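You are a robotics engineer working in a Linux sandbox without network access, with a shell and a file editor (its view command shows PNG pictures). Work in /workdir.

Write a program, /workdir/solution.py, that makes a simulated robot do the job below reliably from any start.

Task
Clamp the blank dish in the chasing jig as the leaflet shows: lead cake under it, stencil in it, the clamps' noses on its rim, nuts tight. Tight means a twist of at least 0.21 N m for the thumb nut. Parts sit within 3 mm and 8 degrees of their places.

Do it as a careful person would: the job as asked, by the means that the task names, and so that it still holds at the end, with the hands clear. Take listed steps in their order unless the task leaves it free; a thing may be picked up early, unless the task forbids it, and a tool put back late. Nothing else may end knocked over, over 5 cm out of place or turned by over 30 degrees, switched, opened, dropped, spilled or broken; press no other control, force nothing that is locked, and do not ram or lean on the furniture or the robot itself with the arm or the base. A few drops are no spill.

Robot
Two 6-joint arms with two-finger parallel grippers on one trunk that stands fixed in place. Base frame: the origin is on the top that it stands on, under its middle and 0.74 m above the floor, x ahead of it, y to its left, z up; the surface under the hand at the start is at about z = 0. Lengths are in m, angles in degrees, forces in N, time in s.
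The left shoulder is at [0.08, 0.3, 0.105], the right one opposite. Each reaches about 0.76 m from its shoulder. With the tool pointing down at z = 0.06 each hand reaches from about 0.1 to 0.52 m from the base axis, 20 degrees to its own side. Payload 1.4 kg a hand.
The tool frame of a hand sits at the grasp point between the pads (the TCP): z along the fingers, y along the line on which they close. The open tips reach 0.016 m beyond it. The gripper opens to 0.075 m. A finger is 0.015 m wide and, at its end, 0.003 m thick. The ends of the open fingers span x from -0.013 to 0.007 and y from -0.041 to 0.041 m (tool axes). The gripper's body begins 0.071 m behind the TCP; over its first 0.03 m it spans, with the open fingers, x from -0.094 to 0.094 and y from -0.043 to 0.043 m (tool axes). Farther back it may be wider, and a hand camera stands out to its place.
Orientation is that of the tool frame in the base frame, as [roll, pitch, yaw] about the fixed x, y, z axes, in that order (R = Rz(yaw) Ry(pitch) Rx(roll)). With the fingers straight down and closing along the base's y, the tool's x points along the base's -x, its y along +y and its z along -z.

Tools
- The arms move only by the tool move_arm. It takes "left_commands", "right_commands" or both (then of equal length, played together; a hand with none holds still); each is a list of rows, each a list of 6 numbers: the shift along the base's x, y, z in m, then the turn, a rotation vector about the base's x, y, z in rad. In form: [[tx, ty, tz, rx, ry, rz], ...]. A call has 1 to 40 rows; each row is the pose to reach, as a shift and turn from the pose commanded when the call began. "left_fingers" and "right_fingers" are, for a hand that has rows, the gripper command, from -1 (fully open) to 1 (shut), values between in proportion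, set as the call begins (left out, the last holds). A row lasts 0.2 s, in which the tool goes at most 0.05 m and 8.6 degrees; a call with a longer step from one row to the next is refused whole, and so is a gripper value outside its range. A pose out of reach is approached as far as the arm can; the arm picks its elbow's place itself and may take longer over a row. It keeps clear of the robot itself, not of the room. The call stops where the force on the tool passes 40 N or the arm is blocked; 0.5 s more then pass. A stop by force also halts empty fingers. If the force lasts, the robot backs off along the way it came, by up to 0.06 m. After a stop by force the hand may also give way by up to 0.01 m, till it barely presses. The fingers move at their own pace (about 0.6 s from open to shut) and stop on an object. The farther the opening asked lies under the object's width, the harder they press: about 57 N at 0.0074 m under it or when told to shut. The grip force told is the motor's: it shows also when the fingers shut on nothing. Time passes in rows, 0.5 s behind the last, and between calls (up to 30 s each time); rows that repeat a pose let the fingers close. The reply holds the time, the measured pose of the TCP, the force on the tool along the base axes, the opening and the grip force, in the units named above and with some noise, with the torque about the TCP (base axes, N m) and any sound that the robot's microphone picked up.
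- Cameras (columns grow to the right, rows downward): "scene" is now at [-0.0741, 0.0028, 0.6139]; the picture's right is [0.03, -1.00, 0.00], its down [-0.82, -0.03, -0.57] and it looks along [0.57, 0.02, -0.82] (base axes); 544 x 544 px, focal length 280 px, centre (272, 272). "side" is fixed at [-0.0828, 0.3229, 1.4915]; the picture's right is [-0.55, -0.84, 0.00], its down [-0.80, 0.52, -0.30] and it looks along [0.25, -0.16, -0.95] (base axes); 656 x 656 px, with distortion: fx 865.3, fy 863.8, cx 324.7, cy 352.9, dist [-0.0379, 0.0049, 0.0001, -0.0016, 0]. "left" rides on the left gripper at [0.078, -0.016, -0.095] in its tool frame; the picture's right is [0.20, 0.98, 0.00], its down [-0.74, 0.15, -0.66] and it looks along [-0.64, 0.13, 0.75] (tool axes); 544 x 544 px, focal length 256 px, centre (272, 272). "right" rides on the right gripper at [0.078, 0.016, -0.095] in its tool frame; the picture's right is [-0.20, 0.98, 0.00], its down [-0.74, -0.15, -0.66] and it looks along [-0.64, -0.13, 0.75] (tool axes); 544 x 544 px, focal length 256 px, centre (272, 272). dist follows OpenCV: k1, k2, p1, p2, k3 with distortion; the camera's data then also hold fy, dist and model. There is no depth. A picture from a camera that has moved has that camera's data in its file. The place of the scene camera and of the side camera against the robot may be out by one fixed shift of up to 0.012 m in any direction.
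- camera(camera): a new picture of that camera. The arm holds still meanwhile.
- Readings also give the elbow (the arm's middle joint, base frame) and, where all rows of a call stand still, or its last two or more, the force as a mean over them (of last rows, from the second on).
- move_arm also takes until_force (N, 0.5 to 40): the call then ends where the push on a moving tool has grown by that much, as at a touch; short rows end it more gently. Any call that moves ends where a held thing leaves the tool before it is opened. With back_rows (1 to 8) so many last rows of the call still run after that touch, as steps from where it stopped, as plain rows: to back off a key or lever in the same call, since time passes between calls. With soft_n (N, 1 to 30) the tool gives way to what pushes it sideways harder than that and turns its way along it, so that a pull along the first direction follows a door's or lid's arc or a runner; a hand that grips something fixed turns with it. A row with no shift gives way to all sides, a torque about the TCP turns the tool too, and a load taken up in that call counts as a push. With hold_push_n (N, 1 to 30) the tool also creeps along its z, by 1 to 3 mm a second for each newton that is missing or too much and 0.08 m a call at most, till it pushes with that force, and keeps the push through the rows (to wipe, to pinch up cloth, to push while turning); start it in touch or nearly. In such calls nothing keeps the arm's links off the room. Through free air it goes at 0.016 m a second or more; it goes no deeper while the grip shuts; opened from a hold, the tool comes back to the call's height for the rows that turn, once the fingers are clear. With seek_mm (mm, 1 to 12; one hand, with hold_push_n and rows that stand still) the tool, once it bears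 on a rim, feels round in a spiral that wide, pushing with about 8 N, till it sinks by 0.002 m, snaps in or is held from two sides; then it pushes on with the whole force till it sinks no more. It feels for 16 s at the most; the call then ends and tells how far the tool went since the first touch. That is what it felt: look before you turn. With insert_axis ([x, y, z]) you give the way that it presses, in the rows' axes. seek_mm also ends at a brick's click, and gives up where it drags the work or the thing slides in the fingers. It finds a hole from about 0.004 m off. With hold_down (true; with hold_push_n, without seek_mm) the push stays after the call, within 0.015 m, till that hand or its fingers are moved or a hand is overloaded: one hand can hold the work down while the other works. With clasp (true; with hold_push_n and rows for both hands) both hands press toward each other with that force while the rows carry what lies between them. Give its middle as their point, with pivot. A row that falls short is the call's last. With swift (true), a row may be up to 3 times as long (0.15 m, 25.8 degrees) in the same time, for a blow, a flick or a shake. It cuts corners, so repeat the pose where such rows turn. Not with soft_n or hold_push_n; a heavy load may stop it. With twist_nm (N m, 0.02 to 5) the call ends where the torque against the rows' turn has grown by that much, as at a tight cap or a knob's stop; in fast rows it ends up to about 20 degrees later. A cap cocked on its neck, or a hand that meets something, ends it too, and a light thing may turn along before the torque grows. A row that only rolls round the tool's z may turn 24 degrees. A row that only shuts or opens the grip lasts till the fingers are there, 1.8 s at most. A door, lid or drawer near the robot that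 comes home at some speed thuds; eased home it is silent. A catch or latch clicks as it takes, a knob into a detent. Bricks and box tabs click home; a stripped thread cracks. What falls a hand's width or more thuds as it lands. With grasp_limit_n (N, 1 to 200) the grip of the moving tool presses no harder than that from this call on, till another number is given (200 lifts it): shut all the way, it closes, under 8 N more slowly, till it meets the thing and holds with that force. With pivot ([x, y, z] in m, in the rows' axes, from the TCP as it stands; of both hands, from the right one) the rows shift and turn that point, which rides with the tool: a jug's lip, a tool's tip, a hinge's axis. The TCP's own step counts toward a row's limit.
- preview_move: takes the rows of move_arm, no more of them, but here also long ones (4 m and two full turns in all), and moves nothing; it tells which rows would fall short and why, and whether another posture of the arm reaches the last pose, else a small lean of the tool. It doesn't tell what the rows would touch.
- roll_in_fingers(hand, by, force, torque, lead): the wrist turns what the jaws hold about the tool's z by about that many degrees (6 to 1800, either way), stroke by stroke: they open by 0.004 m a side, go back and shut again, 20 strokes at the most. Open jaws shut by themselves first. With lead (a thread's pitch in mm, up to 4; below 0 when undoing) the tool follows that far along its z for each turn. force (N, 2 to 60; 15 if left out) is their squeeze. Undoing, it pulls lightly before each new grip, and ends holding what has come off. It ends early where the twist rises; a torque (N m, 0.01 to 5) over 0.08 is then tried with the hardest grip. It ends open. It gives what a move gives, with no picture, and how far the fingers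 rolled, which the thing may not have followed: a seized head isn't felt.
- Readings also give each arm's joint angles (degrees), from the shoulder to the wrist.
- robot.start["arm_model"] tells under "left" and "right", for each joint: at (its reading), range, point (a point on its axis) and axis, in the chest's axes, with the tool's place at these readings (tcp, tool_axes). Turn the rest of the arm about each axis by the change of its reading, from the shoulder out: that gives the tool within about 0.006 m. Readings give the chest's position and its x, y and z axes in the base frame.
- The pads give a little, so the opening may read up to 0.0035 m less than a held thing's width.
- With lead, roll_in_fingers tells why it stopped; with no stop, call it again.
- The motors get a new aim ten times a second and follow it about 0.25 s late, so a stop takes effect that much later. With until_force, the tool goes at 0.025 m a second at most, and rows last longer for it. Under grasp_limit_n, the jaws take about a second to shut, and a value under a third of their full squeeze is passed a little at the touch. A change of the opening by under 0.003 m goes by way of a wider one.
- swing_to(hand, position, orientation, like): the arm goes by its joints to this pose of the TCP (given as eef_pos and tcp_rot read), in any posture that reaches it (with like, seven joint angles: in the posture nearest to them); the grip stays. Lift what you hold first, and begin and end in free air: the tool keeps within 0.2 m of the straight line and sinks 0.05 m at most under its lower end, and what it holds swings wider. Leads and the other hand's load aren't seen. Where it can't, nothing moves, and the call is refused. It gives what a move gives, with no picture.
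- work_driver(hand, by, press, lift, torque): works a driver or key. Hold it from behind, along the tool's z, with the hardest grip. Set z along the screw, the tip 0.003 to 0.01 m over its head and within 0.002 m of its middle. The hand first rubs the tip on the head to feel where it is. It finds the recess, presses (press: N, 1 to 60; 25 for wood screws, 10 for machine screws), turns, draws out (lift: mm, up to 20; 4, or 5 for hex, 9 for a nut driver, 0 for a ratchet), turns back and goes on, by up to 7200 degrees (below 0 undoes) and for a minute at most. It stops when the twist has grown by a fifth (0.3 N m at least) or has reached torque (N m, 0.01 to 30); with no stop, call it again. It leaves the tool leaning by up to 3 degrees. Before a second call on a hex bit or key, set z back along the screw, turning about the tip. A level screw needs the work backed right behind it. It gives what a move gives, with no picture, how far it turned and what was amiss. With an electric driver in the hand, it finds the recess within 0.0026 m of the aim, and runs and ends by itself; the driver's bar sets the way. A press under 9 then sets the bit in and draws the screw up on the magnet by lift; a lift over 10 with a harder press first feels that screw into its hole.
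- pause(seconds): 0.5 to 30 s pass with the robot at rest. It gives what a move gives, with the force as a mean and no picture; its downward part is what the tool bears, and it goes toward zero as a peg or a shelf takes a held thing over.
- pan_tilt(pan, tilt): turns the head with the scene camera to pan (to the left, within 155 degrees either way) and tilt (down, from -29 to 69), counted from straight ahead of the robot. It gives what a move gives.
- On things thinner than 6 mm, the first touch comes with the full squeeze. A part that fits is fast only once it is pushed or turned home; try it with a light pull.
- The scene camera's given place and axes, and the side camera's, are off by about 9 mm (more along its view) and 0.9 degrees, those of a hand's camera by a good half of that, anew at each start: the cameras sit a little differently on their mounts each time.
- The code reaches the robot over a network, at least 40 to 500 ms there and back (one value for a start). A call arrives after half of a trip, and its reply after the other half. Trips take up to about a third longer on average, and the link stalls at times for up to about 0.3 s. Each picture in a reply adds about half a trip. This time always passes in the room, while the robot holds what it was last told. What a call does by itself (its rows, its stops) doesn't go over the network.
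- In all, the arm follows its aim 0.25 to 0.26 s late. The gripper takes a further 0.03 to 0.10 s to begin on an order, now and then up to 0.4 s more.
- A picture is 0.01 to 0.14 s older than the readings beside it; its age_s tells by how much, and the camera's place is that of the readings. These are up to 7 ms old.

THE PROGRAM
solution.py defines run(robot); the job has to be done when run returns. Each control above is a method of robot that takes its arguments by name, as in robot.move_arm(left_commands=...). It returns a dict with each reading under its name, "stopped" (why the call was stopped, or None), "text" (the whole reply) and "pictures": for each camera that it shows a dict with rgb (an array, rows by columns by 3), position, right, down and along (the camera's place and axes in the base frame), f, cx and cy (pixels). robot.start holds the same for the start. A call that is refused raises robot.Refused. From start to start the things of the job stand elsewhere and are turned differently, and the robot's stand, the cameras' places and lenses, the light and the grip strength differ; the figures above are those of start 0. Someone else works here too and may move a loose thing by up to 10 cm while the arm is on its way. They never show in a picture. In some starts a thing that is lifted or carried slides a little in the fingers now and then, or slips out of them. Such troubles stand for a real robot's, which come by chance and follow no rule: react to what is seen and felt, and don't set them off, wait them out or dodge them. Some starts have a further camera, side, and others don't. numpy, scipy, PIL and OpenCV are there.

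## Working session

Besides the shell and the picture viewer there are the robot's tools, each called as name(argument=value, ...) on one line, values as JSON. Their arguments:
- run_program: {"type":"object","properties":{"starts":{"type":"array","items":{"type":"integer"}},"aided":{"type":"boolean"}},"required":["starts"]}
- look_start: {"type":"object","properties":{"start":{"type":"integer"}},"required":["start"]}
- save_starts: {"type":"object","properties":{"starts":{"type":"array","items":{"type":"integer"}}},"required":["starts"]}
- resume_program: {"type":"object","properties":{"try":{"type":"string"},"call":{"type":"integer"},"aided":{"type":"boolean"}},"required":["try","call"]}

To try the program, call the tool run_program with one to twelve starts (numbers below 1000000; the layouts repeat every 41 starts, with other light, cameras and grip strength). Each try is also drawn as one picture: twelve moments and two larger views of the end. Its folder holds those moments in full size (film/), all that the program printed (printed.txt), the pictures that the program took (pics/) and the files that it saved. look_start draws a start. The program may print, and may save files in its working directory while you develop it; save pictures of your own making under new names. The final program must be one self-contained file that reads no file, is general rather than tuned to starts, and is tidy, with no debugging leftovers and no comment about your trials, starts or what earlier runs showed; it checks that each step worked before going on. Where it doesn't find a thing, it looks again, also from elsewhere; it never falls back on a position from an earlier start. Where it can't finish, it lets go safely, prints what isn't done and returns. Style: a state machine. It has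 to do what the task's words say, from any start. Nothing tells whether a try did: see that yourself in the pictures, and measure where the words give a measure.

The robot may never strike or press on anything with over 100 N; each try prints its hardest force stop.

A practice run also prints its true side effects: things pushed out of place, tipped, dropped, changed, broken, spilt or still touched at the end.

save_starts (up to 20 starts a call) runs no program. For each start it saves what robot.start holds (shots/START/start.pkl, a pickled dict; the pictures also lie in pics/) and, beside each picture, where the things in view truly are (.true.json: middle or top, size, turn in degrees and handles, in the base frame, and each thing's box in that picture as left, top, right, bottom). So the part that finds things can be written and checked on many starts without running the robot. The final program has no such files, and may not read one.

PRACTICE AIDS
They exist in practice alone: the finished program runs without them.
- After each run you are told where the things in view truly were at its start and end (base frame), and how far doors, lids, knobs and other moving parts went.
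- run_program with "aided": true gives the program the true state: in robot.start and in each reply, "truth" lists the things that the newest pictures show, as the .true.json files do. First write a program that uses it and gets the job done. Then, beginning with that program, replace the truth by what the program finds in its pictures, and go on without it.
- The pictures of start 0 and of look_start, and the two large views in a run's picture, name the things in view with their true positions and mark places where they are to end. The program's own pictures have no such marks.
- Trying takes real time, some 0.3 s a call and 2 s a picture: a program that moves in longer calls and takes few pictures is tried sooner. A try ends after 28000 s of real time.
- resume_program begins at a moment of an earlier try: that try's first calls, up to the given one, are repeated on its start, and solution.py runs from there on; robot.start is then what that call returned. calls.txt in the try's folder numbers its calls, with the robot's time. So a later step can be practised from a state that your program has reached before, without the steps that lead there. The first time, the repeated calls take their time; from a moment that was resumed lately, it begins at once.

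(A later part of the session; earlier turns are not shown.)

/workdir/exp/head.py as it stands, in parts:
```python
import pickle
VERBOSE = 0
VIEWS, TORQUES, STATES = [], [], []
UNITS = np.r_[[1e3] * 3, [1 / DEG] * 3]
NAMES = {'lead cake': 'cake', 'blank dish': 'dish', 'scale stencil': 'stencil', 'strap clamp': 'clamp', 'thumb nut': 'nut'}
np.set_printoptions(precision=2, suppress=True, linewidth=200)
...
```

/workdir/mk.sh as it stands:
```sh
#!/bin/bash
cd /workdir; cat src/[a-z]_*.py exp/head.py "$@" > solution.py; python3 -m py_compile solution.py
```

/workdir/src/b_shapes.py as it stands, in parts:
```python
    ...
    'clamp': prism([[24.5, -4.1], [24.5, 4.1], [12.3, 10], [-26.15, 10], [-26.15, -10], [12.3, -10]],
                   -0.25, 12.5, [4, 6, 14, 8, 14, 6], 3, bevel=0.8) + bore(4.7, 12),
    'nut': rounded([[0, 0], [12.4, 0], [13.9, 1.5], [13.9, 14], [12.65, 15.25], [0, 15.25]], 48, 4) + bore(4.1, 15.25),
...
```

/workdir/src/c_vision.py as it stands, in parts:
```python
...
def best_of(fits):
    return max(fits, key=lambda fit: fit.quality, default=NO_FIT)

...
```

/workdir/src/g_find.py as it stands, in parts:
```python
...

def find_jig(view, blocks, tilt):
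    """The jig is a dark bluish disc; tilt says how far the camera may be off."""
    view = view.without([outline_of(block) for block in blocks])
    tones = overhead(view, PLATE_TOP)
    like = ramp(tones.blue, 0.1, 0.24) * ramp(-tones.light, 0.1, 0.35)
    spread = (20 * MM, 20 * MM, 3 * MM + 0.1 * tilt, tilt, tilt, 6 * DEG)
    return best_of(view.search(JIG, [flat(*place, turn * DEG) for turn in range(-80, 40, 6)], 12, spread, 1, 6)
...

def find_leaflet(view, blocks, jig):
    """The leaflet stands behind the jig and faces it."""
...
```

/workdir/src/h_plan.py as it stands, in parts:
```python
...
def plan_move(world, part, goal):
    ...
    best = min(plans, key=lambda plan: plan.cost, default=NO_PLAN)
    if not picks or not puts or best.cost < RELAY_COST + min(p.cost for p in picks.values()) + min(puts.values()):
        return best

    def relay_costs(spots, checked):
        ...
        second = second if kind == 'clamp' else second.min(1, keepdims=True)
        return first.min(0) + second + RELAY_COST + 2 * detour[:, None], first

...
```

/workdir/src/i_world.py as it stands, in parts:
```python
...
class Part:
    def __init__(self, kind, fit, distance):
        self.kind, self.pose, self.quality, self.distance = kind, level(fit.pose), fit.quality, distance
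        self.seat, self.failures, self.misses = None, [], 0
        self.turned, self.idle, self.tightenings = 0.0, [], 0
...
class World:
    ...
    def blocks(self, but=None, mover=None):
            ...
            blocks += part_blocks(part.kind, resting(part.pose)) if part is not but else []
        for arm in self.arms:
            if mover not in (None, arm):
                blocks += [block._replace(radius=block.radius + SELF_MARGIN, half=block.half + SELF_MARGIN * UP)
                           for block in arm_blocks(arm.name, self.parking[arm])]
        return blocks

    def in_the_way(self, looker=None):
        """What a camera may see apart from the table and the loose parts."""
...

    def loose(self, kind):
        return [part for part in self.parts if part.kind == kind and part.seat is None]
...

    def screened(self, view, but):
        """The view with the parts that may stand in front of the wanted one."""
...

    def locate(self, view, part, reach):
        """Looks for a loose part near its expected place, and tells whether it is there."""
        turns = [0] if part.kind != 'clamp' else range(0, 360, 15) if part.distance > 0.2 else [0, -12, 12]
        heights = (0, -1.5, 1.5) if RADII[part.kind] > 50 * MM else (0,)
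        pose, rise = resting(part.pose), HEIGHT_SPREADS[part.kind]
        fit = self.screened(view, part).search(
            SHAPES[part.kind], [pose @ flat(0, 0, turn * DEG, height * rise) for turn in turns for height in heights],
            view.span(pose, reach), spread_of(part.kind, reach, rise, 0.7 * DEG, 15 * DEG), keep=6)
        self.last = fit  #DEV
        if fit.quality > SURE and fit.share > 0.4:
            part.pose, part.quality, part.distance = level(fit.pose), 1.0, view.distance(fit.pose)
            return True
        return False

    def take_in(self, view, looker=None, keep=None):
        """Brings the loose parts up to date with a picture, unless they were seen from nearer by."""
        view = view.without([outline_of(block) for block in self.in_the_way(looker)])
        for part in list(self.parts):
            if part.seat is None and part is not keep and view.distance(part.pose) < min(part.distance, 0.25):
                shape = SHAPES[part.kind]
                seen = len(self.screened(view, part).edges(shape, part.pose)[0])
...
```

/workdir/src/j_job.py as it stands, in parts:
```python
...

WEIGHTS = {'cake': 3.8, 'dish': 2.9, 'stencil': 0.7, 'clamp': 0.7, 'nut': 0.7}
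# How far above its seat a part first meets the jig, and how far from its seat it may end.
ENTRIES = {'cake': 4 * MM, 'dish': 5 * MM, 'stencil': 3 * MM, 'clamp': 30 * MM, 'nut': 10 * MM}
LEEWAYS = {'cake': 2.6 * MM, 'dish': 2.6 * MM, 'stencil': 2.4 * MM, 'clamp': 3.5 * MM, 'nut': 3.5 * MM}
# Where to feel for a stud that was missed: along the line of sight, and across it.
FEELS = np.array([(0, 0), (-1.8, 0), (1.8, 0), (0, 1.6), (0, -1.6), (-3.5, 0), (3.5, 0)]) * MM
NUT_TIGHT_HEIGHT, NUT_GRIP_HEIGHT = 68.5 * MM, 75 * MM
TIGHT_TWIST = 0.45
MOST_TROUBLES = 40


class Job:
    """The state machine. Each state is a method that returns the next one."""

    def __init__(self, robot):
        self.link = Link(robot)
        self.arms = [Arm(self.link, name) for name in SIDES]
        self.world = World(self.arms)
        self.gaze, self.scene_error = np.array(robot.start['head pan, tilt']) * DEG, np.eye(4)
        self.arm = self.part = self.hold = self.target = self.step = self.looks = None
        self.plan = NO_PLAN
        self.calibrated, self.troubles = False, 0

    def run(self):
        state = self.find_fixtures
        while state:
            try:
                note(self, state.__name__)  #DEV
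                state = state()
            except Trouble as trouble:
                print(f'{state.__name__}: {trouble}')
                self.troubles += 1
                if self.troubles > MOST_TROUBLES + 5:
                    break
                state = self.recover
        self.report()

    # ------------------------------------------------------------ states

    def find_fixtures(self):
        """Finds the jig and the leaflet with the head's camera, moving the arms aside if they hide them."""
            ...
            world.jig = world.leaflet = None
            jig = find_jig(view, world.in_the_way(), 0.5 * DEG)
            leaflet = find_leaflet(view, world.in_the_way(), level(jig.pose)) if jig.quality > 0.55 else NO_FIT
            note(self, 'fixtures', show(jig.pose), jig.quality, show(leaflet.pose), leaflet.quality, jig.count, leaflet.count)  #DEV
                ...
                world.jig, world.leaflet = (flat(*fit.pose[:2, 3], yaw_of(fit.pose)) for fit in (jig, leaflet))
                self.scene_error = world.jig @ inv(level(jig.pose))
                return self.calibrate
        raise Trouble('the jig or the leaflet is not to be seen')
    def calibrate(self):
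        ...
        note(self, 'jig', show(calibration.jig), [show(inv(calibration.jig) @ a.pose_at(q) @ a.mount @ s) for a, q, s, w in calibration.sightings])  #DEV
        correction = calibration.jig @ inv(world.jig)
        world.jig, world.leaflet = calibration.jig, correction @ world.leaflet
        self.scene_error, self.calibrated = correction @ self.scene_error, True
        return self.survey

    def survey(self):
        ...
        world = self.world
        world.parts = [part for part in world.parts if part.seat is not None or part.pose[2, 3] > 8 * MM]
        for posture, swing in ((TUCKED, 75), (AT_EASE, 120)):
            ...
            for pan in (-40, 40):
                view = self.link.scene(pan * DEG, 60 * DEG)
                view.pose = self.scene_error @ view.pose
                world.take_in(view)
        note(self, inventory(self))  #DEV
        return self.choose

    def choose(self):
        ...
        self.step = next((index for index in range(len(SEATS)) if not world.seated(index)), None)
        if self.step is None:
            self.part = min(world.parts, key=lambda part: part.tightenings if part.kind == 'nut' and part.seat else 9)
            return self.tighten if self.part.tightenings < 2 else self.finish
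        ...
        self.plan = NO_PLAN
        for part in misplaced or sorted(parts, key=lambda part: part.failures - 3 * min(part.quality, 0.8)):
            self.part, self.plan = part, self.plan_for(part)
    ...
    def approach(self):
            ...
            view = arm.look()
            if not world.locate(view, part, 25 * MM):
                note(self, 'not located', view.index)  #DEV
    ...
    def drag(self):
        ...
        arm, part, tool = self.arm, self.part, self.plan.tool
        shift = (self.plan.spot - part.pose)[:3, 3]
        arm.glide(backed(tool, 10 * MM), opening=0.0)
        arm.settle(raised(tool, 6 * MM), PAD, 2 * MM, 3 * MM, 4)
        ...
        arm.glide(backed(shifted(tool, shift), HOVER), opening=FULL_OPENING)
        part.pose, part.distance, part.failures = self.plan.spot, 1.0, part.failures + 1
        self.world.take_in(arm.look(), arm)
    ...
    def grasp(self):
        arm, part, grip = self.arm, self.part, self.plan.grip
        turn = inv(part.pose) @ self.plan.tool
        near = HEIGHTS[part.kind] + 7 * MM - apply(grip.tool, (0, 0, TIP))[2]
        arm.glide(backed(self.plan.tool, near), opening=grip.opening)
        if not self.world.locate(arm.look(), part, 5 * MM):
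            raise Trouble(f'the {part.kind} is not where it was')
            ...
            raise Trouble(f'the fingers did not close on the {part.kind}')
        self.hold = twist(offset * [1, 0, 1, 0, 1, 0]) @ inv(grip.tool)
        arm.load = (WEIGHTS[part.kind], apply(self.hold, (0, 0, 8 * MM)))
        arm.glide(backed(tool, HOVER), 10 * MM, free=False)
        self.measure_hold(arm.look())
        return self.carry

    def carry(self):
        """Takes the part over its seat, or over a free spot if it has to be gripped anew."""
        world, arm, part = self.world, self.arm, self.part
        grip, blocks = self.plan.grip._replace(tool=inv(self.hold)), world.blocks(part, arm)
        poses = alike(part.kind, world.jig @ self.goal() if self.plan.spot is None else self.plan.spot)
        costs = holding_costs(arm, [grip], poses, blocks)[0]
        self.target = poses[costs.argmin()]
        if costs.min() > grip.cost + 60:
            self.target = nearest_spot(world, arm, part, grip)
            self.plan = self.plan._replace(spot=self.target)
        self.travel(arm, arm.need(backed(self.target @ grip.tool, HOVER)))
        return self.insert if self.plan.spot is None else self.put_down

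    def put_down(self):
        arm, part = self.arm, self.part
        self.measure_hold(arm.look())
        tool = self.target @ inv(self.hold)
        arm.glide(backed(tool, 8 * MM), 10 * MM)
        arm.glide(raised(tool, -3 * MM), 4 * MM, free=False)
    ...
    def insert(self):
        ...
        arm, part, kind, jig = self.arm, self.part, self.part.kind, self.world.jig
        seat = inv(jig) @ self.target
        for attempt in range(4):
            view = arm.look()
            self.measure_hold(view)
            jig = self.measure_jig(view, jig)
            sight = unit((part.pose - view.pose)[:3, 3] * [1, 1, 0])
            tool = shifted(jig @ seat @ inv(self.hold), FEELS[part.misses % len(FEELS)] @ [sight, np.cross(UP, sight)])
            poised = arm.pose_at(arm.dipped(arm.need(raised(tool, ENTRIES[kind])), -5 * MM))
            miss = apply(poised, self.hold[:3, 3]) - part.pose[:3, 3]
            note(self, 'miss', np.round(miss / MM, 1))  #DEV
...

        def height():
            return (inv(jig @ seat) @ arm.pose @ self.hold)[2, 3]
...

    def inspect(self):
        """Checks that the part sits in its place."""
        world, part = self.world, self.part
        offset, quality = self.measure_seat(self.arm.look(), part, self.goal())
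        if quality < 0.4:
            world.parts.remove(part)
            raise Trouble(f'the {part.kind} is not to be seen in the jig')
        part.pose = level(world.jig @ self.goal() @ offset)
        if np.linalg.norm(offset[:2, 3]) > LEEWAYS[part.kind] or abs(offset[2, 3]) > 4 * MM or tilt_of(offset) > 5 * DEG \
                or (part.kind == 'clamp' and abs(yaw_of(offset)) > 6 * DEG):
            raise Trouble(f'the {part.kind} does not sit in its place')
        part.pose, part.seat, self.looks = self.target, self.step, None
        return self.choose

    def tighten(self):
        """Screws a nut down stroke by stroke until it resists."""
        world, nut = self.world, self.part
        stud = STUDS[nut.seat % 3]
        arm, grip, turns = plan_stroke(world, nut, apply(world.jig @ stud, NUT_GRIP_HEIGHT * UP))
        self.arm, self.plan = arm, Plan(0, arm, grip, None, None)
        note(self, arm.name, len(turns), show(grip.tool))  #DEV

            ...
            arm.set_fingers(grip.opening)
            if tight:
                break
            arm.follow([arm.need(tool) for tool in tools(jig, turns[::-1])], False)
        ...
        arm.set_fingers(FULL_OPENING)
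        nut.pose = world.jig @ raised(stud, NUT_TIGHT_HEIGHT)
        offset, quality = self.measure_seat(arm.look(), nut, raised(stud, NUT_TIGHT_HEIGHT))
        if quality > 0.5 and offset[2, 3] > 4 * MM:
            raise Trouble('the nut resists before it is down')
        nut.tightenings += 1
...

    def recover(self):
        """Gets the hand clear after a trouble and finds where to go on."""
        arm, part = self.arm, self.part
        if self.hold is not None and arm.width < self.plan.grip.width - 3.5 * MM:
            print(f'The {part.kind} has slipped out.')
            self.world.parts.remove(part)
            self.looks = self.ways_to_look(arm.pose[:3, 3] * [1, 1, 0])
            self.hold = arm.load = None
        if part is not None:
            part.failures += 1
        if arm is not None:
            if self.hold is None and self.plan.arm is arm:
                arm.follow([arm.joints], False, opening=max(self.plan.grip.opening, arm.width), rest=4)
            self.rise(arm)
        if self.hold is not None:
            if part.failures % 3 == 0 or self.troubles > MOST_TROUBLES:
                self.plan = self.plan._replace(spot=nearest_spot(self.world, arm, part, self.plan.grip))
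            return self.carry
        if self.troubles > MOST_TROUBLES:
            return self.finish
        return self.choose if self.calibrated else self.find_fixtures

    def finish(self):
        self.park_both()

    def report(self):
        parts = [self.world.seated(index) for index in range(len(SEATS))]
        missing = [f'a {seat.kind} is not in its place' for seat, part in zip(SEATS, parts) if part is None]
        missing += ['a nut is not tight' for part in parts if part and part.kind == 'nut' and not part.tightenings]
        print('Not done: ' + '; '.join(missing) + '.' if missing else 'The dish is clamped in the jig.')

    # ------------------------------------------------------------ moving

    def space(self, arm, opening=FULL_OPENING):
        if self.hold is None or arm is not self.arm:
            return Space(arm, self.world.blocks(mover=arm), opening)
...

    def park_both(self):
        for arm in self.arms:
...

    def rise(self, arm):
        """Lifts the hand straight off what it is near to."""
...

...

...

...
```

View /workdir/v/m.png

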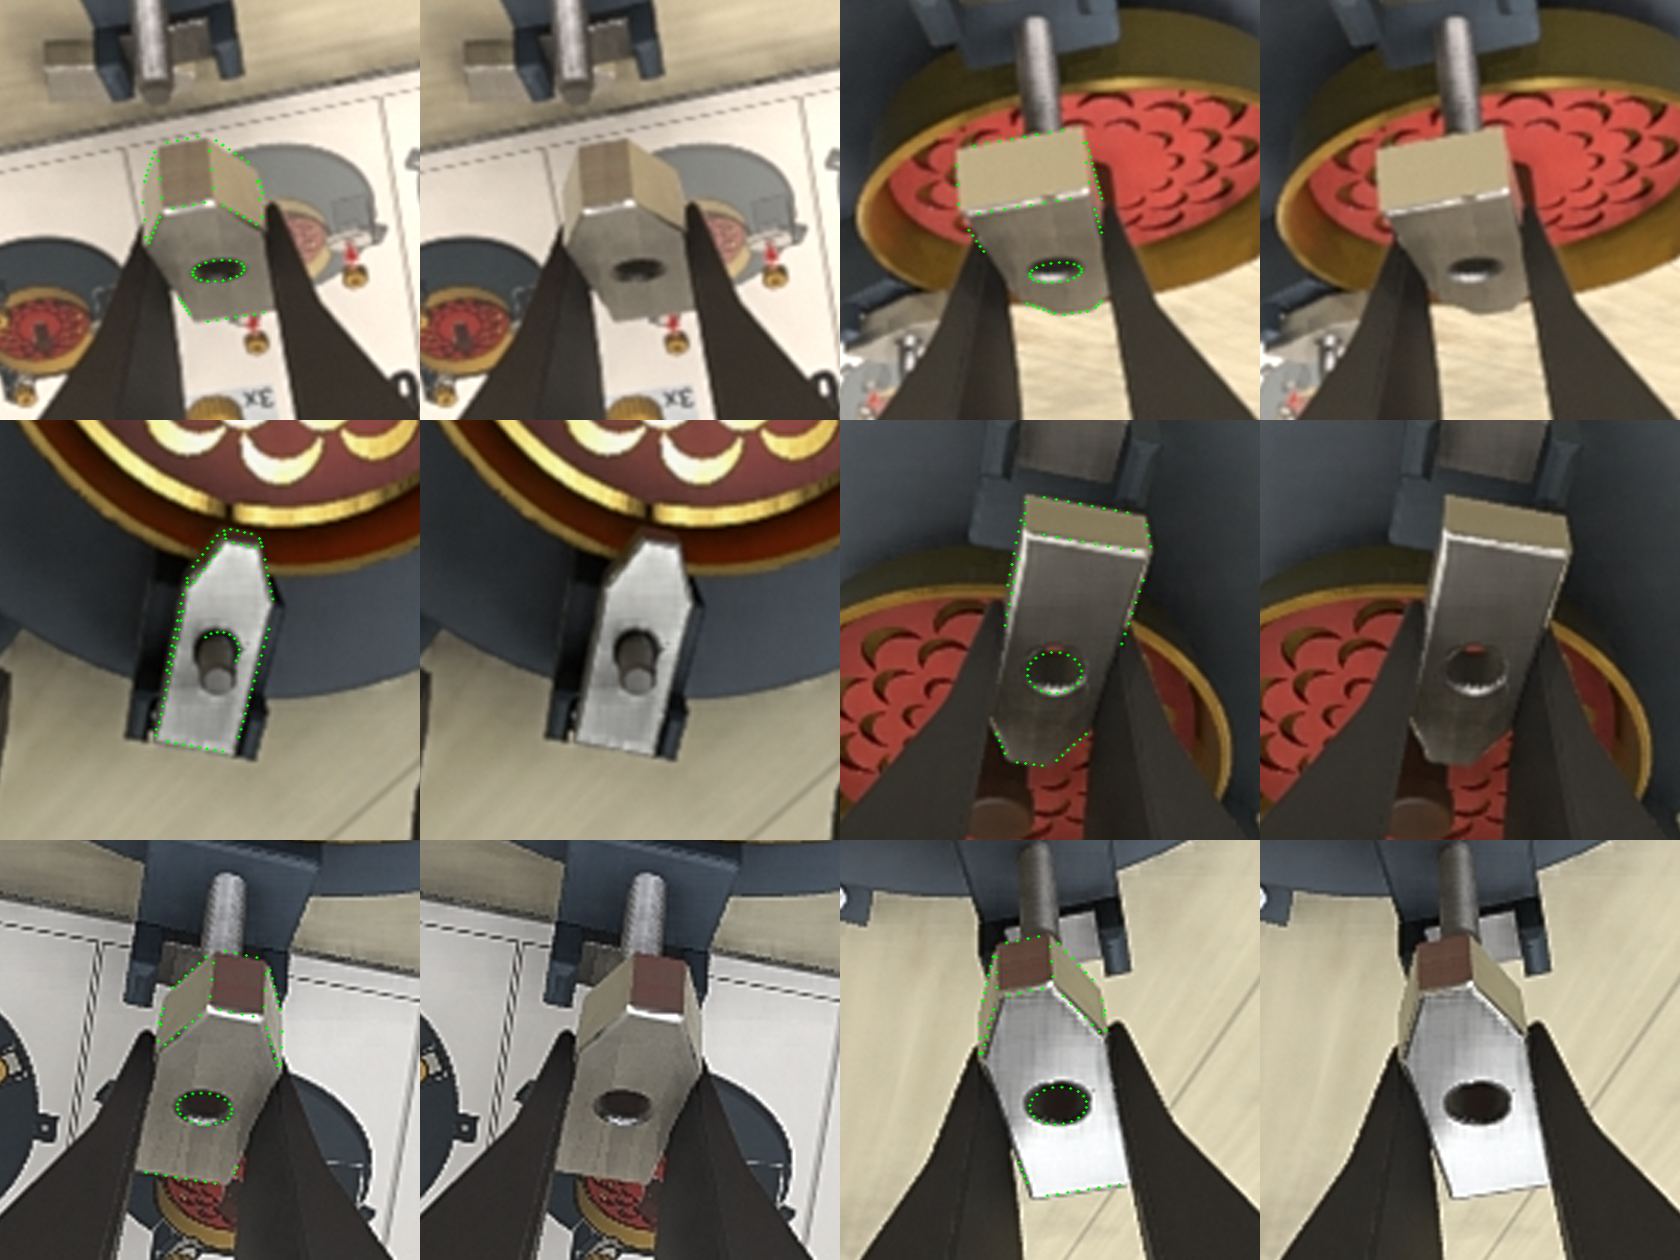

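```bash
cd /workdir && python3 - <<'E'
import sys; sys.path.insert(0,'tools')
from ed import *
sub('b_shapes.py',"-0.25, 12.5, [4, 6, 14, 8, 14, 6], 3, bevel=0.8) + bore(4.7, 12)","-0.25, 12.3, [4, 6, 14, 8, 14, 6], 3, bevel=0.8) + bore(5.2, 12.3)")
sub('c_vision.py',"key=lambda fit: fit.quality, default","key=lambda fit: fit.quality * min(fit.share, 0.5), default")
span('i_world.py',"    def locate(","    def take_in",'''    def locate(self, view, part, reach):
        """Looks for a loose part near its expected place, and tells whether it is there."""
        view, shape, rise = self.screened(view, part), SHAPES[part.kind], HEIGHT_SPREADS[part.kind]
        spread = spread_of(part.kind, reach, rise, 0.7 * DEG, 15 * DEG)

        def around(pose, turns, distance):
            heights = (0, -1.5 * rise, 1.5 * rise) if RADII[part.kind] > 50 * MM else (0,)
            poses = [resting(level(pose)) @ flat(0, 0, turn * DEG, height) for turn in turns for height in heights]
            return view.search(shape, poses, view.span(pose, distance), spread, keep=8)

        fit = around(part.pose, range(0, 360, 10) if part.kind == 'clamp' else [0], reach)
        if part.kind == 'clamp' and fit.count:
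            fit = best_of([fit] + [around(fit.pose, range(end - 8, end + 9, 4), 14 * MM) for end in (0, 180)])
        self.last = fit  #DEV
        if fit.quality > SURE and fit.share > 0.4:
            part.pose, part.quality, part.distance = level(fit.pose), 1.0, view.distance(fit.pose)
            return True
        return False

''')
E
export OMP_NUM_THREADS=1 OPENBLAS_NUM_THREADS=1; time python3 tools/l3.py runs/018_start0 runs/019_start* > v/a.txt; wc -l v/a.txt; grep "False" v/a.txt; echo; grep True v/a.txt | grep "q0.[456]"; echo; grep clamp v/a.txt | awk '{print $1,$2,$9,$10,$(NF-5),$(NF-4),$(NF-3),$(NF-2),$NF}' | column -c 200
```

```text
108 v/a.txt
start1 64 dish NOT prior-off 57 -> False q0.19 sh0.96 off [ 16. -19.  -0.] yaw 0
start12 68 dish NOT prior-off 74 -> False q0.21 sh0.88 off [-21. -11.   2.] yaw -0
start9 276 nut NOT prior-off 58 -> False q0.17 sh1.00 off [48. 68.  0.] yaw 0

start0 86 dish was prior-off 13 -> True q0.68 sh0.94 off [ 0.  3. -3.] yaw -0
start0 155 clamp NOT prior-off 93 -> True q0.64 sh1.00 off [ 6. -5. -0.] yaw -0
start10 135 clamp was prior-off 2 -> True q0.67 sh1.00 off [4. 1. 0.] yaw 2
start2 38 cake NOT prior-off 10 -> True q0.63 sh1.00 off [4. 1. 1.] yaw -0
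start2 53 cake NOT prior-off 11 -> True q0.56 sh1.00 off [ 5.  1. -0.] yaw -0
start2 67 cake NOT prior-off 8 -> True q0.57 sh1.00 off [ 5.  2. -0.] yaw -0
start2 77 cake NOT prior-off 3 -> True q0.64 sh1.00 off [ 4.  2. -1.] yaw -0
start3 38 cake NOT prior-off 14 -> True q0.69 sh1.00 off [ 1.  3. -1.] yaw -0
start3 55 cake NOT prior-off 14 -> True q0.66 sh1.00 off [ 2.  5. -0.] yaw -0
start4 142 clamp was prior-off 8 -> True q0.63 sh1.00 off [-2. -1. -1.] yaw 1
start4 159 clamp was prior-off 3 -> True q0.68 sh1.00 off [-2.  0. -1.] yaw 0
start4 279 clamp was prior-off 2 -> True q0.68 sh1.00 off [-2. -1. -0.] yaw 0
start4 302 clamp was prior-off 1 -> True q0.66 sh1.00 off [ 4. -5. -0.] yaw -1
start5 159 clamp was prior-off 8 -> True q0.63 sh1.00 off [ 6. -3. -1.] yaw -1
start5 226 clamp was prior-off 5 -> True q0.66 sh1.00 off [ 4. -5. -1.] yaw -2
start5 410 clamp was prior-off 3 -> True q0.66 sh1.00 off [ 3. -2. -1.] yaw -0
start7 105 dish was prior-off 8 -> True q0.64 sh0.94 off [-5. -0. -0.] yaw -0
start7 111 dish was prior-off 5 -> True q0.60 sh0.94 off [-1. -1. -1.] yaw -0
start7 154 stencil NOT prior-off 7 -> True q0.55 sh1.00 off [-3.  2. 10.] yaw -0
start9 77 dish was prior-off 6 -> True q0.69 sh0.93 off [ 2.  5. -5.] yaw 0
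start9 138 clamp was prior-off 9 -> True q0.68 sh1.00 off [-0. -3. -0.] yaw -1
start9 162 clamp was prior-off 2 -> True q0.65 sh1.00 off [-3. -4. -2.] yaw -3
start9 205 clamp was prior-off 4 -> True q0.69 sh1.00 off [ 0. -1. -0.] yaw -0
start9 228 clamp was prior-off 7 -> True q0.63 sh1.00 off [-7.  0. -1.] yaw -2
start9 249 clamp was prior-off 3 -> True q0.63 sh1.00 off [-0.  2. -1.] yaw 0

real	0m34.288s
user	1m0.383s
sys	0m1.088s
bash: column: command not found
```

```bash
cd /workdir && cat > tools/sl.py <<'E'
from an import *
for run in sys.argv[1:]:
    try: D=loadrun(run)
    except Exception: continue
    S_=D['states']
    for a,b in zip(S_,S_[1:]):
        if a['state']!='grasp': continue
        kind=SEATS[a['step']].kind; h=a['arm']; end=next((s['n'] for s in S_ if s['n']>a['n'] and s['state'] in('inspect','choose')),len(D['log'])-1)
        e=np.r_[a['arms'][h]['errors'],0,0][:11]; arm=FakeArm(h); arm.errors=e; arm.home=a['arms'][h]['home']
        w={'cake':.055,'dish':.0045,'stencil':.0205,'clamp':.0195,'nut':.0263}[kind]; seq=[]
        for i in range(a['n'],end):
            r=D['log'][i][2]
            if h+'_eef_pos' not in r or abs(r[h+'_gripper_width']-w)>0.004: continue
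            T=arm.pose_at(inverse(h,rpose(r,h))); ts=[t for t in r.get('truth',[]) if NAMES.get(t['name'])==kind]
            if not ts: continue
            t=min(ts,key=lambda t:np.linalg.norm(t['centre']-T[:3,3])); seq.append((i,apply(inv(T),np.array(t['centre']))/MM,t['tilt'],T[2,3]/MM))
        if len(seq)<2: continue
        P=np.array([s[1] for s in seq]); d=np.linalg.norm(np.diff(P,axis=0),axis=1); tl=np.array([s[2] for s in seq])
        if d.max()>4.5 or tl.max()>5: print(run[5:],kind,h,seq[0][0],' '.join('%d:%s/%d/z%d'%(s[0],np.round(s[1]).astype(int),s[2],s[3]) for k,s in enumerate(seq) if k==0 or d[k-1]>3.5 or abs(tl[k]-tl[k-1])>3)[:400])
E
python3 tools/sl.py runs/018_start0 runs/019_start*; grep -il "slip\|slid" runs/019_start*/printed.txt; grep -ih "slip\|slid" runs/019_start*/calls.txt | head
```

```text
018_start0 cake left 43 43:[ 5  2 13]/0/z19 46:[-2 -7 13]/1/z94
018_start0 stencil left 115 115:[-1 -7 15]/0/z33 118:[ 1 -4 17]/1/z122
018_start0 clamp right 168 168:[-4  2 14]/0/z16 171:[ 3  5 11]/1/z131
018_start0 clamp right 218 218:[ 3 -1 15]/0/z18 221:[-1 -5 17]/4/z131
018_start0 clamp right 249 249:[-3  6 14]/0/z16 250:[-3  9 16]/2/z57 252:[ 2  5 16]/1/z136
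018_start0 nut left 309 309:[ 1 -9 13]/1/z20 312:[ 6 -8 10]/2/z146
018_start0 nut right 341 341:[-2  4 10]/0/z16 344:[ 2  9 12]/1/z152
018_start0 nut right 378 378:[ 2 -1  8]/0/z16 381:[2 5 9]/1/z149
019_start1 stencil left 111 111:[ 9 -4 14]/0/z34 114:[12 -1 16]/0/z123 145:[14 -1 13]/0/z82 161:[14 -4  9]/9/z72 176:[15 -4  8]/11/z72 184:[15 -3 10]/7/z116 186:[14 -1  8]/1/z79
019_start10 cake left 55 55:[ 0 -9 12]/0/z19 58:[-2 -1 17]/1/z88
019_start10 clamp left 142 142:[ 3 -2 11]/0/z17 145:[-1 -3 13]/1/z125
019_start10 clamp left 225 225:[ 2 -6 12]/0/z18 228:[-2 -1 12]/0/z129
019_start10 nut left 338 338:[ 1 -4 10]/0/z18 339:[ 1 -4 16]/1/z68
019_start10 nut left 356 356:[ 4 -4  9]/0/z16 359:[ 0 -1  8]/0/z151 372:[1 0 8]/0/z91
019_start12 dish left 125 125:[ -6 -58  20]/2/z27 128:[ -5 -61  18]/2/z105
019_start3 dish left 92 92:[-1 65 22]/1/z27 95:[-7 57 19]/0/z108
019_start3 stencil left 122 122:[-2 -2 16]/0/z34 125:[ 0 -1 15]/1/z122
019_start4 stencil left 118 118:[-2 -5 16]/0/z31 121:[ 2 -4 17]/1/z127
019_start4 clamp left 186 186:[ 4 -6 13]/1/z19 189:[ 1 -5  8]/1/z127
019_start4 clamp left 256 256:[ 6 -1 14]/0/z19 259:[-2 -4 12]/1/z131
019_start4 clamp left 309 309:[ 3 -5 12]/0/z18 310:[ 0 -5 14]/0/z70 312:[ 4  2 12]/1/z127
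019_start4 nut left 344 344:[ 5 -2 11]/0/z20 347:[-1 -6  9]/1/z145
019_start5 stencil left 122 122:[10  2  9]/0/z31 130:[10  0  8]/6/z69 134:[13  0  7]/0/z66 150:[9 0 2]/13/z64 151:[13  0  3]/14/z68
019_start5 clamp right 165 165:[ 1  3 10]/0/z15 168:[-6  4 11]/0/z74
019_start5 clamp left 242 242:[ 8 -1 12]/0/z19 245:[-1  8 11]/1/z127
019_start5 clamp right 382 382:[ 1 -2 13]/0/z18 385:[4 1 7]/5/z72
019_start5 clamp right 417 417:[ 2  2 10]/0/z16 420:[-4  2 11]/2/z75
019_start5 clamp left 439 439:[ 8 -5 12]/0/z18 442:[ 7  3 12]/0/z128
019_start5 nut left 558 558:[ 9 -6 13]/0/z22 561:[ 9  0 10]/0/z152
019_start7 cake left 77 77:[-2 -3 17]/0/z23 80:[ 0  2 15]/1/z96
019_start8 clamp right 114 114:[-4  0 15]/0/z19 117:[ 0  1 14]/1/z133
019_start9 stencil left 113 113:[-2 -7 15]/0/z31 116:[ 0 -3 19]/1/z124
019_start9 clamp right 235 235:[-3  5 14]/0/z20 238:[-3  2 12]/1/z73
019_start9 nut right 284 284:[-4  3 12]/0/z19 287:[2 4 9]/1/z153
019_start9 nut right 321 321:[ 2 -3 12]/0/z19 324:[-1  7 11]/2/z149
019_start9 nut right 358 358:[-1 -2  9]/1/z17 361:[0 4 8]/2/z148
runs/019_start12/printed.txt
runs/019_start4/printed.txt
```

```bash
cd /workdir && python3 - <<'E'
import sys; sys.path.insert(0,'tools')
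from ed import *
span('i_world.py',"    def in_the_way(","    def loose(",'''    def limbs(self, but=None):
        return [block for arm in self.arms if arm is not but for block in arm_blocks(arm.name, inverse(arm.name, arm.pose))]

''')
sub('i_world.py',"for block in self.in_the_way(looker)]","for block in self.fixtures() + self.limbs(looker)]")
sub('i_world.py','''        return view

    def locate''','''        return view

    def locate''')
J='j_job.py'
span(J,"WEIGHTS =","    # ------------------------------------------------------------ states",'''WEIGHTS = {'cake': 3.8, 'dish': 2.9, 'stencil': 0.7, 'clamp': 0.7, 'nut': 0.7}
# How far above its seat a part has to be in line with it, and how far from its seat it may end.
ENTRIES = {'cake': 4 * MM, 'dish': -1 * MM, 'stencil': -1 * MM, 'clamp': 30 * MM, 'nut': 10 * MM}
LEEWAYS = {'cake': 2.3 * MM, 'dish': 1.9 * MM, 'stencil': 1.9 * MM, 'clamp': 3.0 * MM, 'nut': 3.0 * MM}
# Where to feel for a stud that was missed: along the line of sight, and across it.
FEELS = np.array([(0, 0), (-1.8, 0), (1.8, 0), (0, 1.6), (0, -1.6), (-3.5, 0), (3.5, 0)]) * MM
NUT_TIGHT_HEIGHT, NUT_GRIP_HEIGHT = 68.5 * MM, 75 * MM
TIGHT_TWIST = 0.45
MOST_TROUBLES, MOST_SECONDS = 45, 5400


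class Job:
    """The state machine. Each state is a method that returns the next one."""

    def __init__(self, robot):
        self.link = Link(robot)
        self.arms = [Arm(self.link, name) for name in SIDES]
        self.world = World(self.arms)
        self.gaze, self.scene_error = np.array(robot.start['head pan, tilt']) * DEG, np.eye(4)
        self.arm = self.part = self.hold = self.target = self.step = self.looks = self.first_sight = None
        self.plan, self.hold_quality = NO_PLAN, None
        self.calibrated, self.troubles = False, 0

    def run(self):
        state = self.find_fixtures
        while state:
            try:
                note(self, state.__name__)  #DEV
                state = state()
            except Trouble as trouble:
                print(f'{state.__name__}: {trouble}')
                self.troubles += 1
                state = self.finish if self.troubles > MOST_TROUBLES + 5 else self.recover
        self.report()

    @property
    def exhausted(self):
        return self.troubles > MOST_TROUBLES or self.link.readings['t'] > MOST_SECONDS

''')
sub(J,"""            jig = find_jig(view, world.in_the_way(), 0.5 * DEG)
            leaflet = find_leaflet(view, world.in_the_way(), level(jig.pose)) if""","""            view = view.without([outline_of(block) for block in world.fixtures() + world.limbs()])
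            jig = find_jig(view)
            leaflet = find_leaflet(view, level(jig.pose)) if""")
sub(J,"                self.scene_error = world.jig @ inv(level(jig.pose))\n","                self.first_sight = view.pose, level(jig.pose)\n")
span(J,"        correction = calibration.jig","        return self.survey",'''        world.jig, world.leaflet = calibration.jig, calibration.jig @ inv(world.jig) @ world.leaflet
        eye, seen = self.first_sight
        self.scene_error, self.calibrated = inv(eye) @ world.jig @ inv(seen) @ eye, True
''')
sub(J,"part.pose[2, 3] > 8 * MM]","resting(part.pose)[2, 3] > 0]")
sub(J,"""                view = self.link.scene(pan * DEG, 60 * DEG)
                view.pose = self.scene_error @ view.pose
                world.take_in(view)
""","""                world.take_in(self.scene(pan * DEG, 60 * DEG))
""")
sub(J,"""        if self.step is None:
            self.part =""","""        if self.exhausted:
            return self.finish
        if self.step is None:
            self.part =""")
sub(J,"part.failures - 3 * min","len(part.failures) - 3 * min")
sub(J,"world.locate(view, part, 25 * MM)","world.locate(view, part, 35 * MM)")
sub(J,"        shift = (self.plan.spot - part.pose)[:3, 3]\n","        shift = (self.plan.spot - resting(part.pose))[:3, 3]\n")
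span(J,"        part.pose, part.distance, part.failures = self.plan.spot","        return self.choose",'''        part.pose, part.distance = self.plan.spot, 1.0
        part.failures.append(self.plan)
        self.world.take_in(arm.look(), arm)
''')
sub(J,"turn = inv(part.pose) @ self.plan.tool","turn = inv(resting(part.pose)) @ self.plan.tool")
sub(J,"arm.glide(backed(self.plan.tool, near), opening=grip.opening)","arm.glide(backed(part.pose @ turn, near), opening=grip.opening)")
sub(J,"self.world.locate(arm.look(), part, 5 * MM)","self.world.locate(arm.look(), part, 8 * MM)")
sub(J,"        self.hold = twist(offset * [1, 0, 1, 0, 1, 0]) @ inv(grip.tool)\n","        self.hold, self.hold_quality = twist(offset * [1, 0, 1, 0, 1, 0]) @ inv(grip.tool), None\n")
span(J,"    def carry(","    def put_down",'''    def carry(self):
        """Takes the part over its seat, or over a free spot if it has to be gripped anew."""
        world, arm, part, grip = self.world, self.arm, self.part, self.plan.grip
        poses = alike(part.kind, world.jig @ self.goal() if self.plan.spot is None else self.plan.spot)
        costs = holding_costs(arm, [grip], poses, world.blocks(part, arm))[0] \\
            + holding_costs(arm, [grip._replace(tool=inv(self.hold))], poses)[0]
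        slide = untwist(inv(frame(PAD)) @ self.hold @ grip.tool @ frame(PAD))
        askew = np.linalg.norm(slide[:3]) > 9 * MM or np.linalg.norm(slide[3:]) > 15 * DEG
        self.target = poses[costs.argmin()]
        if not np.isfinite(costs.min()) or (askew and self.plan.spot is None):
            note(self, 'cannot go on', costs.min(), slide * UNITS)  #DEV
            self.target = nearest_spot(world, arm, part, grip)
            self.plan = self.plan._replace(spot=self.target)
            part.failures.append(self.plan)
        self.travel(arm, arm.need(backed(self.target @ inv(self.hold), HOVER)))
        return self.insert if self.plan.spot is None else self.put_down

''')
sub(J,"        self.measure_hold(arm.look())\n        tool = self.target","        self.measure_hold(arm.look())\n        part.relays += 1\n        tool = self.target")
sub('i_world.py',"self.seat, self.failures, self.misses = None, [], 0","self.seat, self.failures, self.misses, self.relays = None, [], 0, 0")
sub('h_plan.py',"""    if not picks or not puts or best.cost < RELAY_COST + min(p.cost for p in picks.values()) + min(puts.values()):
""","""    relay_cost = RELAY_COST * (1 + part.relays)
    if not picks or not puts or best.cost < relay_cost + min(p.cost for p in picks.values()) + min(puts.values()):
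""")
sub('h_plan.py',"second + RELAY_COST + 2","second + relay_cost + 2")
sub(J,"""            self.measure_hold(view)
            jig = self.measure_jig(view, jig)
""","""            jig = self.measure_jig(view, jig)
            self.measure_hold(view, jig)
""")
sub(J,"""            poised = arm.pose_at(arm.dipped(arm.need(raised(tool, ENTRIES[kind])), -5 * MM))
""","""            poised = arm.pose_at(arm.dipped(arm.need(raised(tool, entry)), min(-5 * MM, entry - 7 * MM)))
""")
sub(J,"        seat = inv(jig) @ self.target\n","        seat, entry = inv(jig) @ self.target, ENTRIES[kind]\n")
s=open('src/j_job.py').read(); i=s.index("        def height():"); j=s.index("    def inspect"); open('src/j_job.py','w').write(s[:i]+s[i:j].replace("ENTRIES[kind]","entry")+s[j:])
span(J,"    def inspect(","    def tighten",'''    def inspect(self):
        """Checks that the part sits in its place, if need be from a second side."""
        world, arm, part, seat = self.world, self.arm, self.part, self.goal()
        leeway = LEEWAYS[part.kind] + min(len(part.failures), 3) * 0.2 * MM
        for attempt in range(2):
            if attempt:
                self.face(arm, apply(world.jig, seat[:3, 3]), 0.15, 0.22)
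            view = arm.look()
            offset, quality = self.measure_seat(view, part, seat, (2.5 * MM, 0.7 * MM, 0.8 * DEG, 4 * DEG))
            askew = part.kind == 'clamp' and abs(yaw_of(offset)) > 6 * DEG
            if quality > 0.5 and np.linalg.norm(offset[:2, 3]) < leeway and abs(offset[2, 3]) < 3 * MM and not askew:
                part.pose, part.seat, self.looks = world.jig @ seat @ flat(*offset[:2, 3]), self.step, None
                return self.choose
        offset, quality = self.measure_seat(view, part, seat, (8 * MM, 4 * MM, 4 * DEG, 12 * DEG))
        part.pose = level(world.jig @ seat @ offset)
        if quality < SURE:
            world.parts.remove(part)
            self.looks = self.ways_to_look(part.pose[:3, 3])
        raise Trouble(f'the {part.kind} does not sit in its place')

''')
sub(J,"""        nut.pose = world.jig @ raised(stud, NUT_TIGHT_HEIGHT)
        offset, quality = self.measure_seat(arm.look(), nut, raised(stud, NUT_TIGHT_HEIGHT))
        if quality > 0.5 and offset[2, 3] > 4 * MM:
""","""        seat = raised(stud, NUT_TIGHT_HEIGHT)
        nut.pose = world.jig @ seat
        offset, quality = self.measure_seat(arm.look(), nut, seat, (1 * MM, 4 * MM, 1 * DEG, 0))
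        if quality > 0.5 and offset[2, 3] > 3.5 * MM:
""")
sub(J,"            if tight:\n","            if tight or SHORT:  #DEV\n                break  #DEV\n            if tight:\n")
sub(J,"        if quality > 0.5 and offset[2, 3] > 3.5 * MM:\n","        if SHORT: nut.tightenings = 2; return self.choose  #DEV\n        if quality > 0.5 and offset[2, 3] > 3.5 * MM:\n")
span(J,"    def recover(","    def report",'''    def recover(self):
        """Gets the hand clear after a trouble and finds where to go on."""
        arm, part = self.arm, self.part
        if self.hold is not None and arm.width < self.plan.grip.width - 3.5 * MM:
            print(f'The {part.kind} has slipped out.')
            self.world.parts.remove(part)
            self.looks = self.ways_to_look(arm.pose[:3, 3] * [1, 1, 0])
            self.hold = arm.load = None
        if part is not None:
            part.failures.append(self.plan)
        if arm is not None:
            if self.hold is None and self.plan.arm is arm:
                arm.follow([arm.joints], False, opening=max(self.plan.grip.opening, arm.width), rest=4)
            self.rise(arm)
        if self.hold is not None:
            if len(part.failures) % 3 == 0 or self.exhausted:
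                self.plan = self.plan._replace(spot=nearest_spot(self.world, arm, part, self.plan.grip))
            return self.carry
        if self.exhausted:
            return self.finish
        return self.choose if self.calibrated else self.find_fixtures

    def finish(self):
        """Sets down what a hand may still hold, and parks the arms."""
        arm = self.arm
        if self.hold is not None:
            with contextlib.suppress(Trouble):
                arm.glide(raised(arm.pose, -(arm.pose @ self.hold)[2, 3]), 5 * MM, free=False, until_force=15)
            with contextlib.suppress(Trouble):
                self.release(arm.pose)
        for arm in self.arms:
            with contextlib.suppress(Trouble):
                self.park(arm)

''')
sub(J,"""        self.park_both()
        for arm in self.arms:
            options""","""        for arm in self.arms:
            self.park(arm)
        for arm in self.arms:
            options""")
span(J,"    def park_both","    def rise",'''    def face(self, arm, place, near, far):
        """Turns the hand's camera on a place."""
        options = viewpoints(self.space(arm), place, near, far)
        if len(options):
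            self.travel(arm, options[np.argmin(posture_cost(options) + np.abs(options - arm.joints).sum(1))], FULL_OPENING)

''')
sub(J,"near = nut.turned > 1500 * DEG","near = nut.turned > 1700 * DEG")
sub(J,"count = 1 if twist_now > 0.22 else 2 if twist_now > 0.1 or nut.tightenings else 5 if near else len(path)","count = 1 if twist_now > 0.15 else 2 if nut.tightenings else 3 if near else len(path)")
span(J,"    def goal(","def run(robot)",'''    def goal(self):
        """The open step's seat in the jig; the stencil's goes halfway along with the dish."""
        kind, seat = SEATS[self.step]
        if kind == 'stencil':
            return shifted(seat, (inv(self.world.jig) @ self.world.seated(1).pose)[:3, 3] * [0.5, 0.5, 0])
        return seat

    def plan_for(self, part):
        plan = plan_move(self.world, part, self.world.jig @ self.goal())
        if plan.cost > 35 and len(part.failures) < 8:
            plan = min(plan, plan_drag(self.world, part), key=lambda option: option.cost)
        return plan

    def ways_to_look(self, lost_at=None):
        def with_hand(place):
            arm = self.arm = min(self.arms, key=lambda a: np.linalg.norm(base_of(a.name) - place))
            self.face(arm, place, 0.22, 0.34)
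            self.world.take_in(arm.look(), arm)

        side = -1 if SEATS[self.step].kind in ('clamp', 'nut') else 1
        for _ in range(2):
            if lost_at is not None:
                yield partial(with_hand, lost_at)
            yield self.survey
            for y, x in itertools.product((0.2, 0.42, 0.0, -0.2, -0.42), (-0.22, -0.02, 0.18)):
                yield partial(with_hand, apply(self.world.jig, (x, side * y, 0)))

    def scene(self, pan, tilt):
        """A picture of the head's camera, with its pose put right by where it shows the jig."""
        world, view = self.world, self.link.scene(pan, tilt)
        told, view.pose = view.pose, view.pose @ self.scene_error
        fit = world.screened(view.without([outline_of(block) for block in MAST + world.limbs()]), None).search(
            JIG, [world.jig], 12, np.repeat((8 * MM, 0.4 * DEG), 3))
        note(self, 'scene', view.index, show(inv(world.jig) @ fit.pose), round(fit.quality, 2), fit.count, round(fit.share, 2))  #DEV
        if fit.quality > 0.5 and fit.share > 0.6:
            view.pose = world.jig @ inv(fit.pose) @ view.pose
            self.scene_error = inv(told) @ view.pose
        return view

    def measure_hold(self, view, jig=None):
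        """Finds how the part lies between the fingers; once known, it changes only on good evidence."""
        kind, pad = self.part.kind, frame(PAD)
        if abs(self.arm.width - self.plan.grip.width) > 3.5 * MM:
            raise Trouble(f'the {kind} is not held as it was')
        view = self.world.screened(view, self.part, jig)
        loose = 2.5 * DEG if kind == 'dish' else 0.7 * DEG
        shape, prior = SHAPES[kind].moved(inv(pad) @ self.hold), view.tool @ pad
        spread = np.array([3 * MM, 0.8 * MM, 3 * MM, loose, 4 * DEG, loose])
        fit = NO_FIT if self.hold_quality is None else view.fit(shape, prior, spread / 4, (2, 2, 2))
        for span, scale, least in ((12, 1.0, 0.85 * (self.hold_quality or 1)), (30, 2.5, SURE)):
            if fit.quality < least:
                found = view.hunt(shape, prior, span, scale * spread, 0.65)
                fit = found if found.quality > fit.quality + 0.1 * scale else fit
        change = inv(prior) @ fit.pose
        note(self, 'hold', view.index, show(change), round(fit.quality, 2), fit.count, off_truth(self, kind, fit.pose @ inv(pad) @ self.hold))  #DEV
        if fit.quality > SURE:
            self.hold, self.hold_quality = pad @ change @ inv(pad) @ self.hold, fit.quality
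        self.part.pose = view.tool @ self.hold

    def measure_jig(self, view, jig):
        fit = self.world.screened(view, None).hunt(JIG, jig, 8, np.repeat((3 * MM, 0.6 * DEG), 3), 0.55)
        note(self, 'jig', view.index, show(inv(self.world.jig) @ fit.pose), round(fit.quality, 2), fit.count)  #DEV
        return fit.pose if fit.quality > 0.35 else jig

    def measure_seat(self, view, part, seat, spread):
        """How a part stands to its seat, and how sure that is; spread is sideways, in height, in tilt and in turn."""
        jig = self.measure_jig(view, self.world.jig)
        fit = self.world.screened(view, part, jig).hunt(
            SHAPES[part.kind], jig @ seat, view.span(jig @ seat, 2 * max(spread[:2])),
            np.array(spread_of(part.kind, *spread)), 0.6)
        note(self, 'seated', show(inv(jig @ seat) @ fit.pose), round(fit.quality, 2), fit.count, truth_of(self, part.kind, part.pose))  #DEV
        return inv(jig @ seat) @ fit.pose, fit.quality


''')
span('i_world.py',"    def screened(","    def locate",'''    def screened(self, view, but, jig=None):
        """The view with the parts that may stand in front of the wanted one, and with the jig where it shows."""
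        view, shift = copy.copy(view), np.eye(4) if jig is None else jig @ inv(self.jig)
        for part in self.parts:
            if part is not but and (part.distance < 0.3 or part.kind == 'dish'):
                view.screens = view.screens + SCREENS[part.kind].moved(shift @ part.pose).solids
        if jig is not None:
            view.screens = view.screens + JIG.moved(jig).solids
        return view

''')
sub('g_find.py','''def find_jig(view, blocks, tilt):
    """The jig is a dark bluish disc; tilt says how far the camera may be off."""
    view = view.without([outline_of(block) for block in blocks])
''','''def find_jig(view):
    """The jig is a dark bluish disc."""
''')
sub('g_find.py',"3 * MM + 0.1 * tilt, tilt, tilt, 6 * DEG","4 * MM, 0.5 * DEG, 0.5 * DEG, 6 * DEG")
sub('g_find.py',"def find_leaflet(view, blocks, jig)","def find_leaflet(view, jig)")
sub('g_find.py',"    view = view.without([outline_of(block) for block in blocks])\n","")
s=open('exp/head.py').read().replace("VERBOSE = 0\n","VERBOSE = 0\nSHORT = True\nMOST_SECONDS = 1500 if SHORT else 2700\n"); open('exp/head.py','w').write(s)
E
./mk.sh; grep -n "in_the_way\|refit\|park_both" solution.py; cat tools/d2.py | head -40
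```

```text
import sys, collections; sys.path.insert(0,'tools')
from an import *
O=pickle.load(open('/tmp/d1.pkl','rb'))+pickle.load(open('/tmp/d2.pkl','rb'))
print('time',np.mean([o['time'] for o in O]))
for cam in ('scene','hand'):
  for kind in RADII:
    T,F=[],[]; miss=0; nvis=0
    for o in O:
        if (o['name']=='scene')!=(cam=='scene'): continue
        tol=0.035 if cam=='scene' else 0.025
        for k,p,q,n,*x in o['found']:
            if k==kind: (T if any(k==a and apart(p,b)<tol for a,b in o['parts']) else F).append([q,np.linalg.norm(o['eye']-p[:3,3]),*x])
        for a,b in o['vis']:
            if a==kind:
                nvis+=1; miss+=not any(k==a and apart(p,b)<tol for k,p,*_ in o['found'])
    print(cam,kind,'true',len(T),'false',len(F),'missed',miss,'of',nvis)
    if len(sys.argv)>1:
      for p in (5,50,95): print('   T',p,np.nanpercentile(T,p,axis=0))
      if F:
        for p in (5,50,95): print('   F',p,np.nanpercentile(F,p,axis=0))
```

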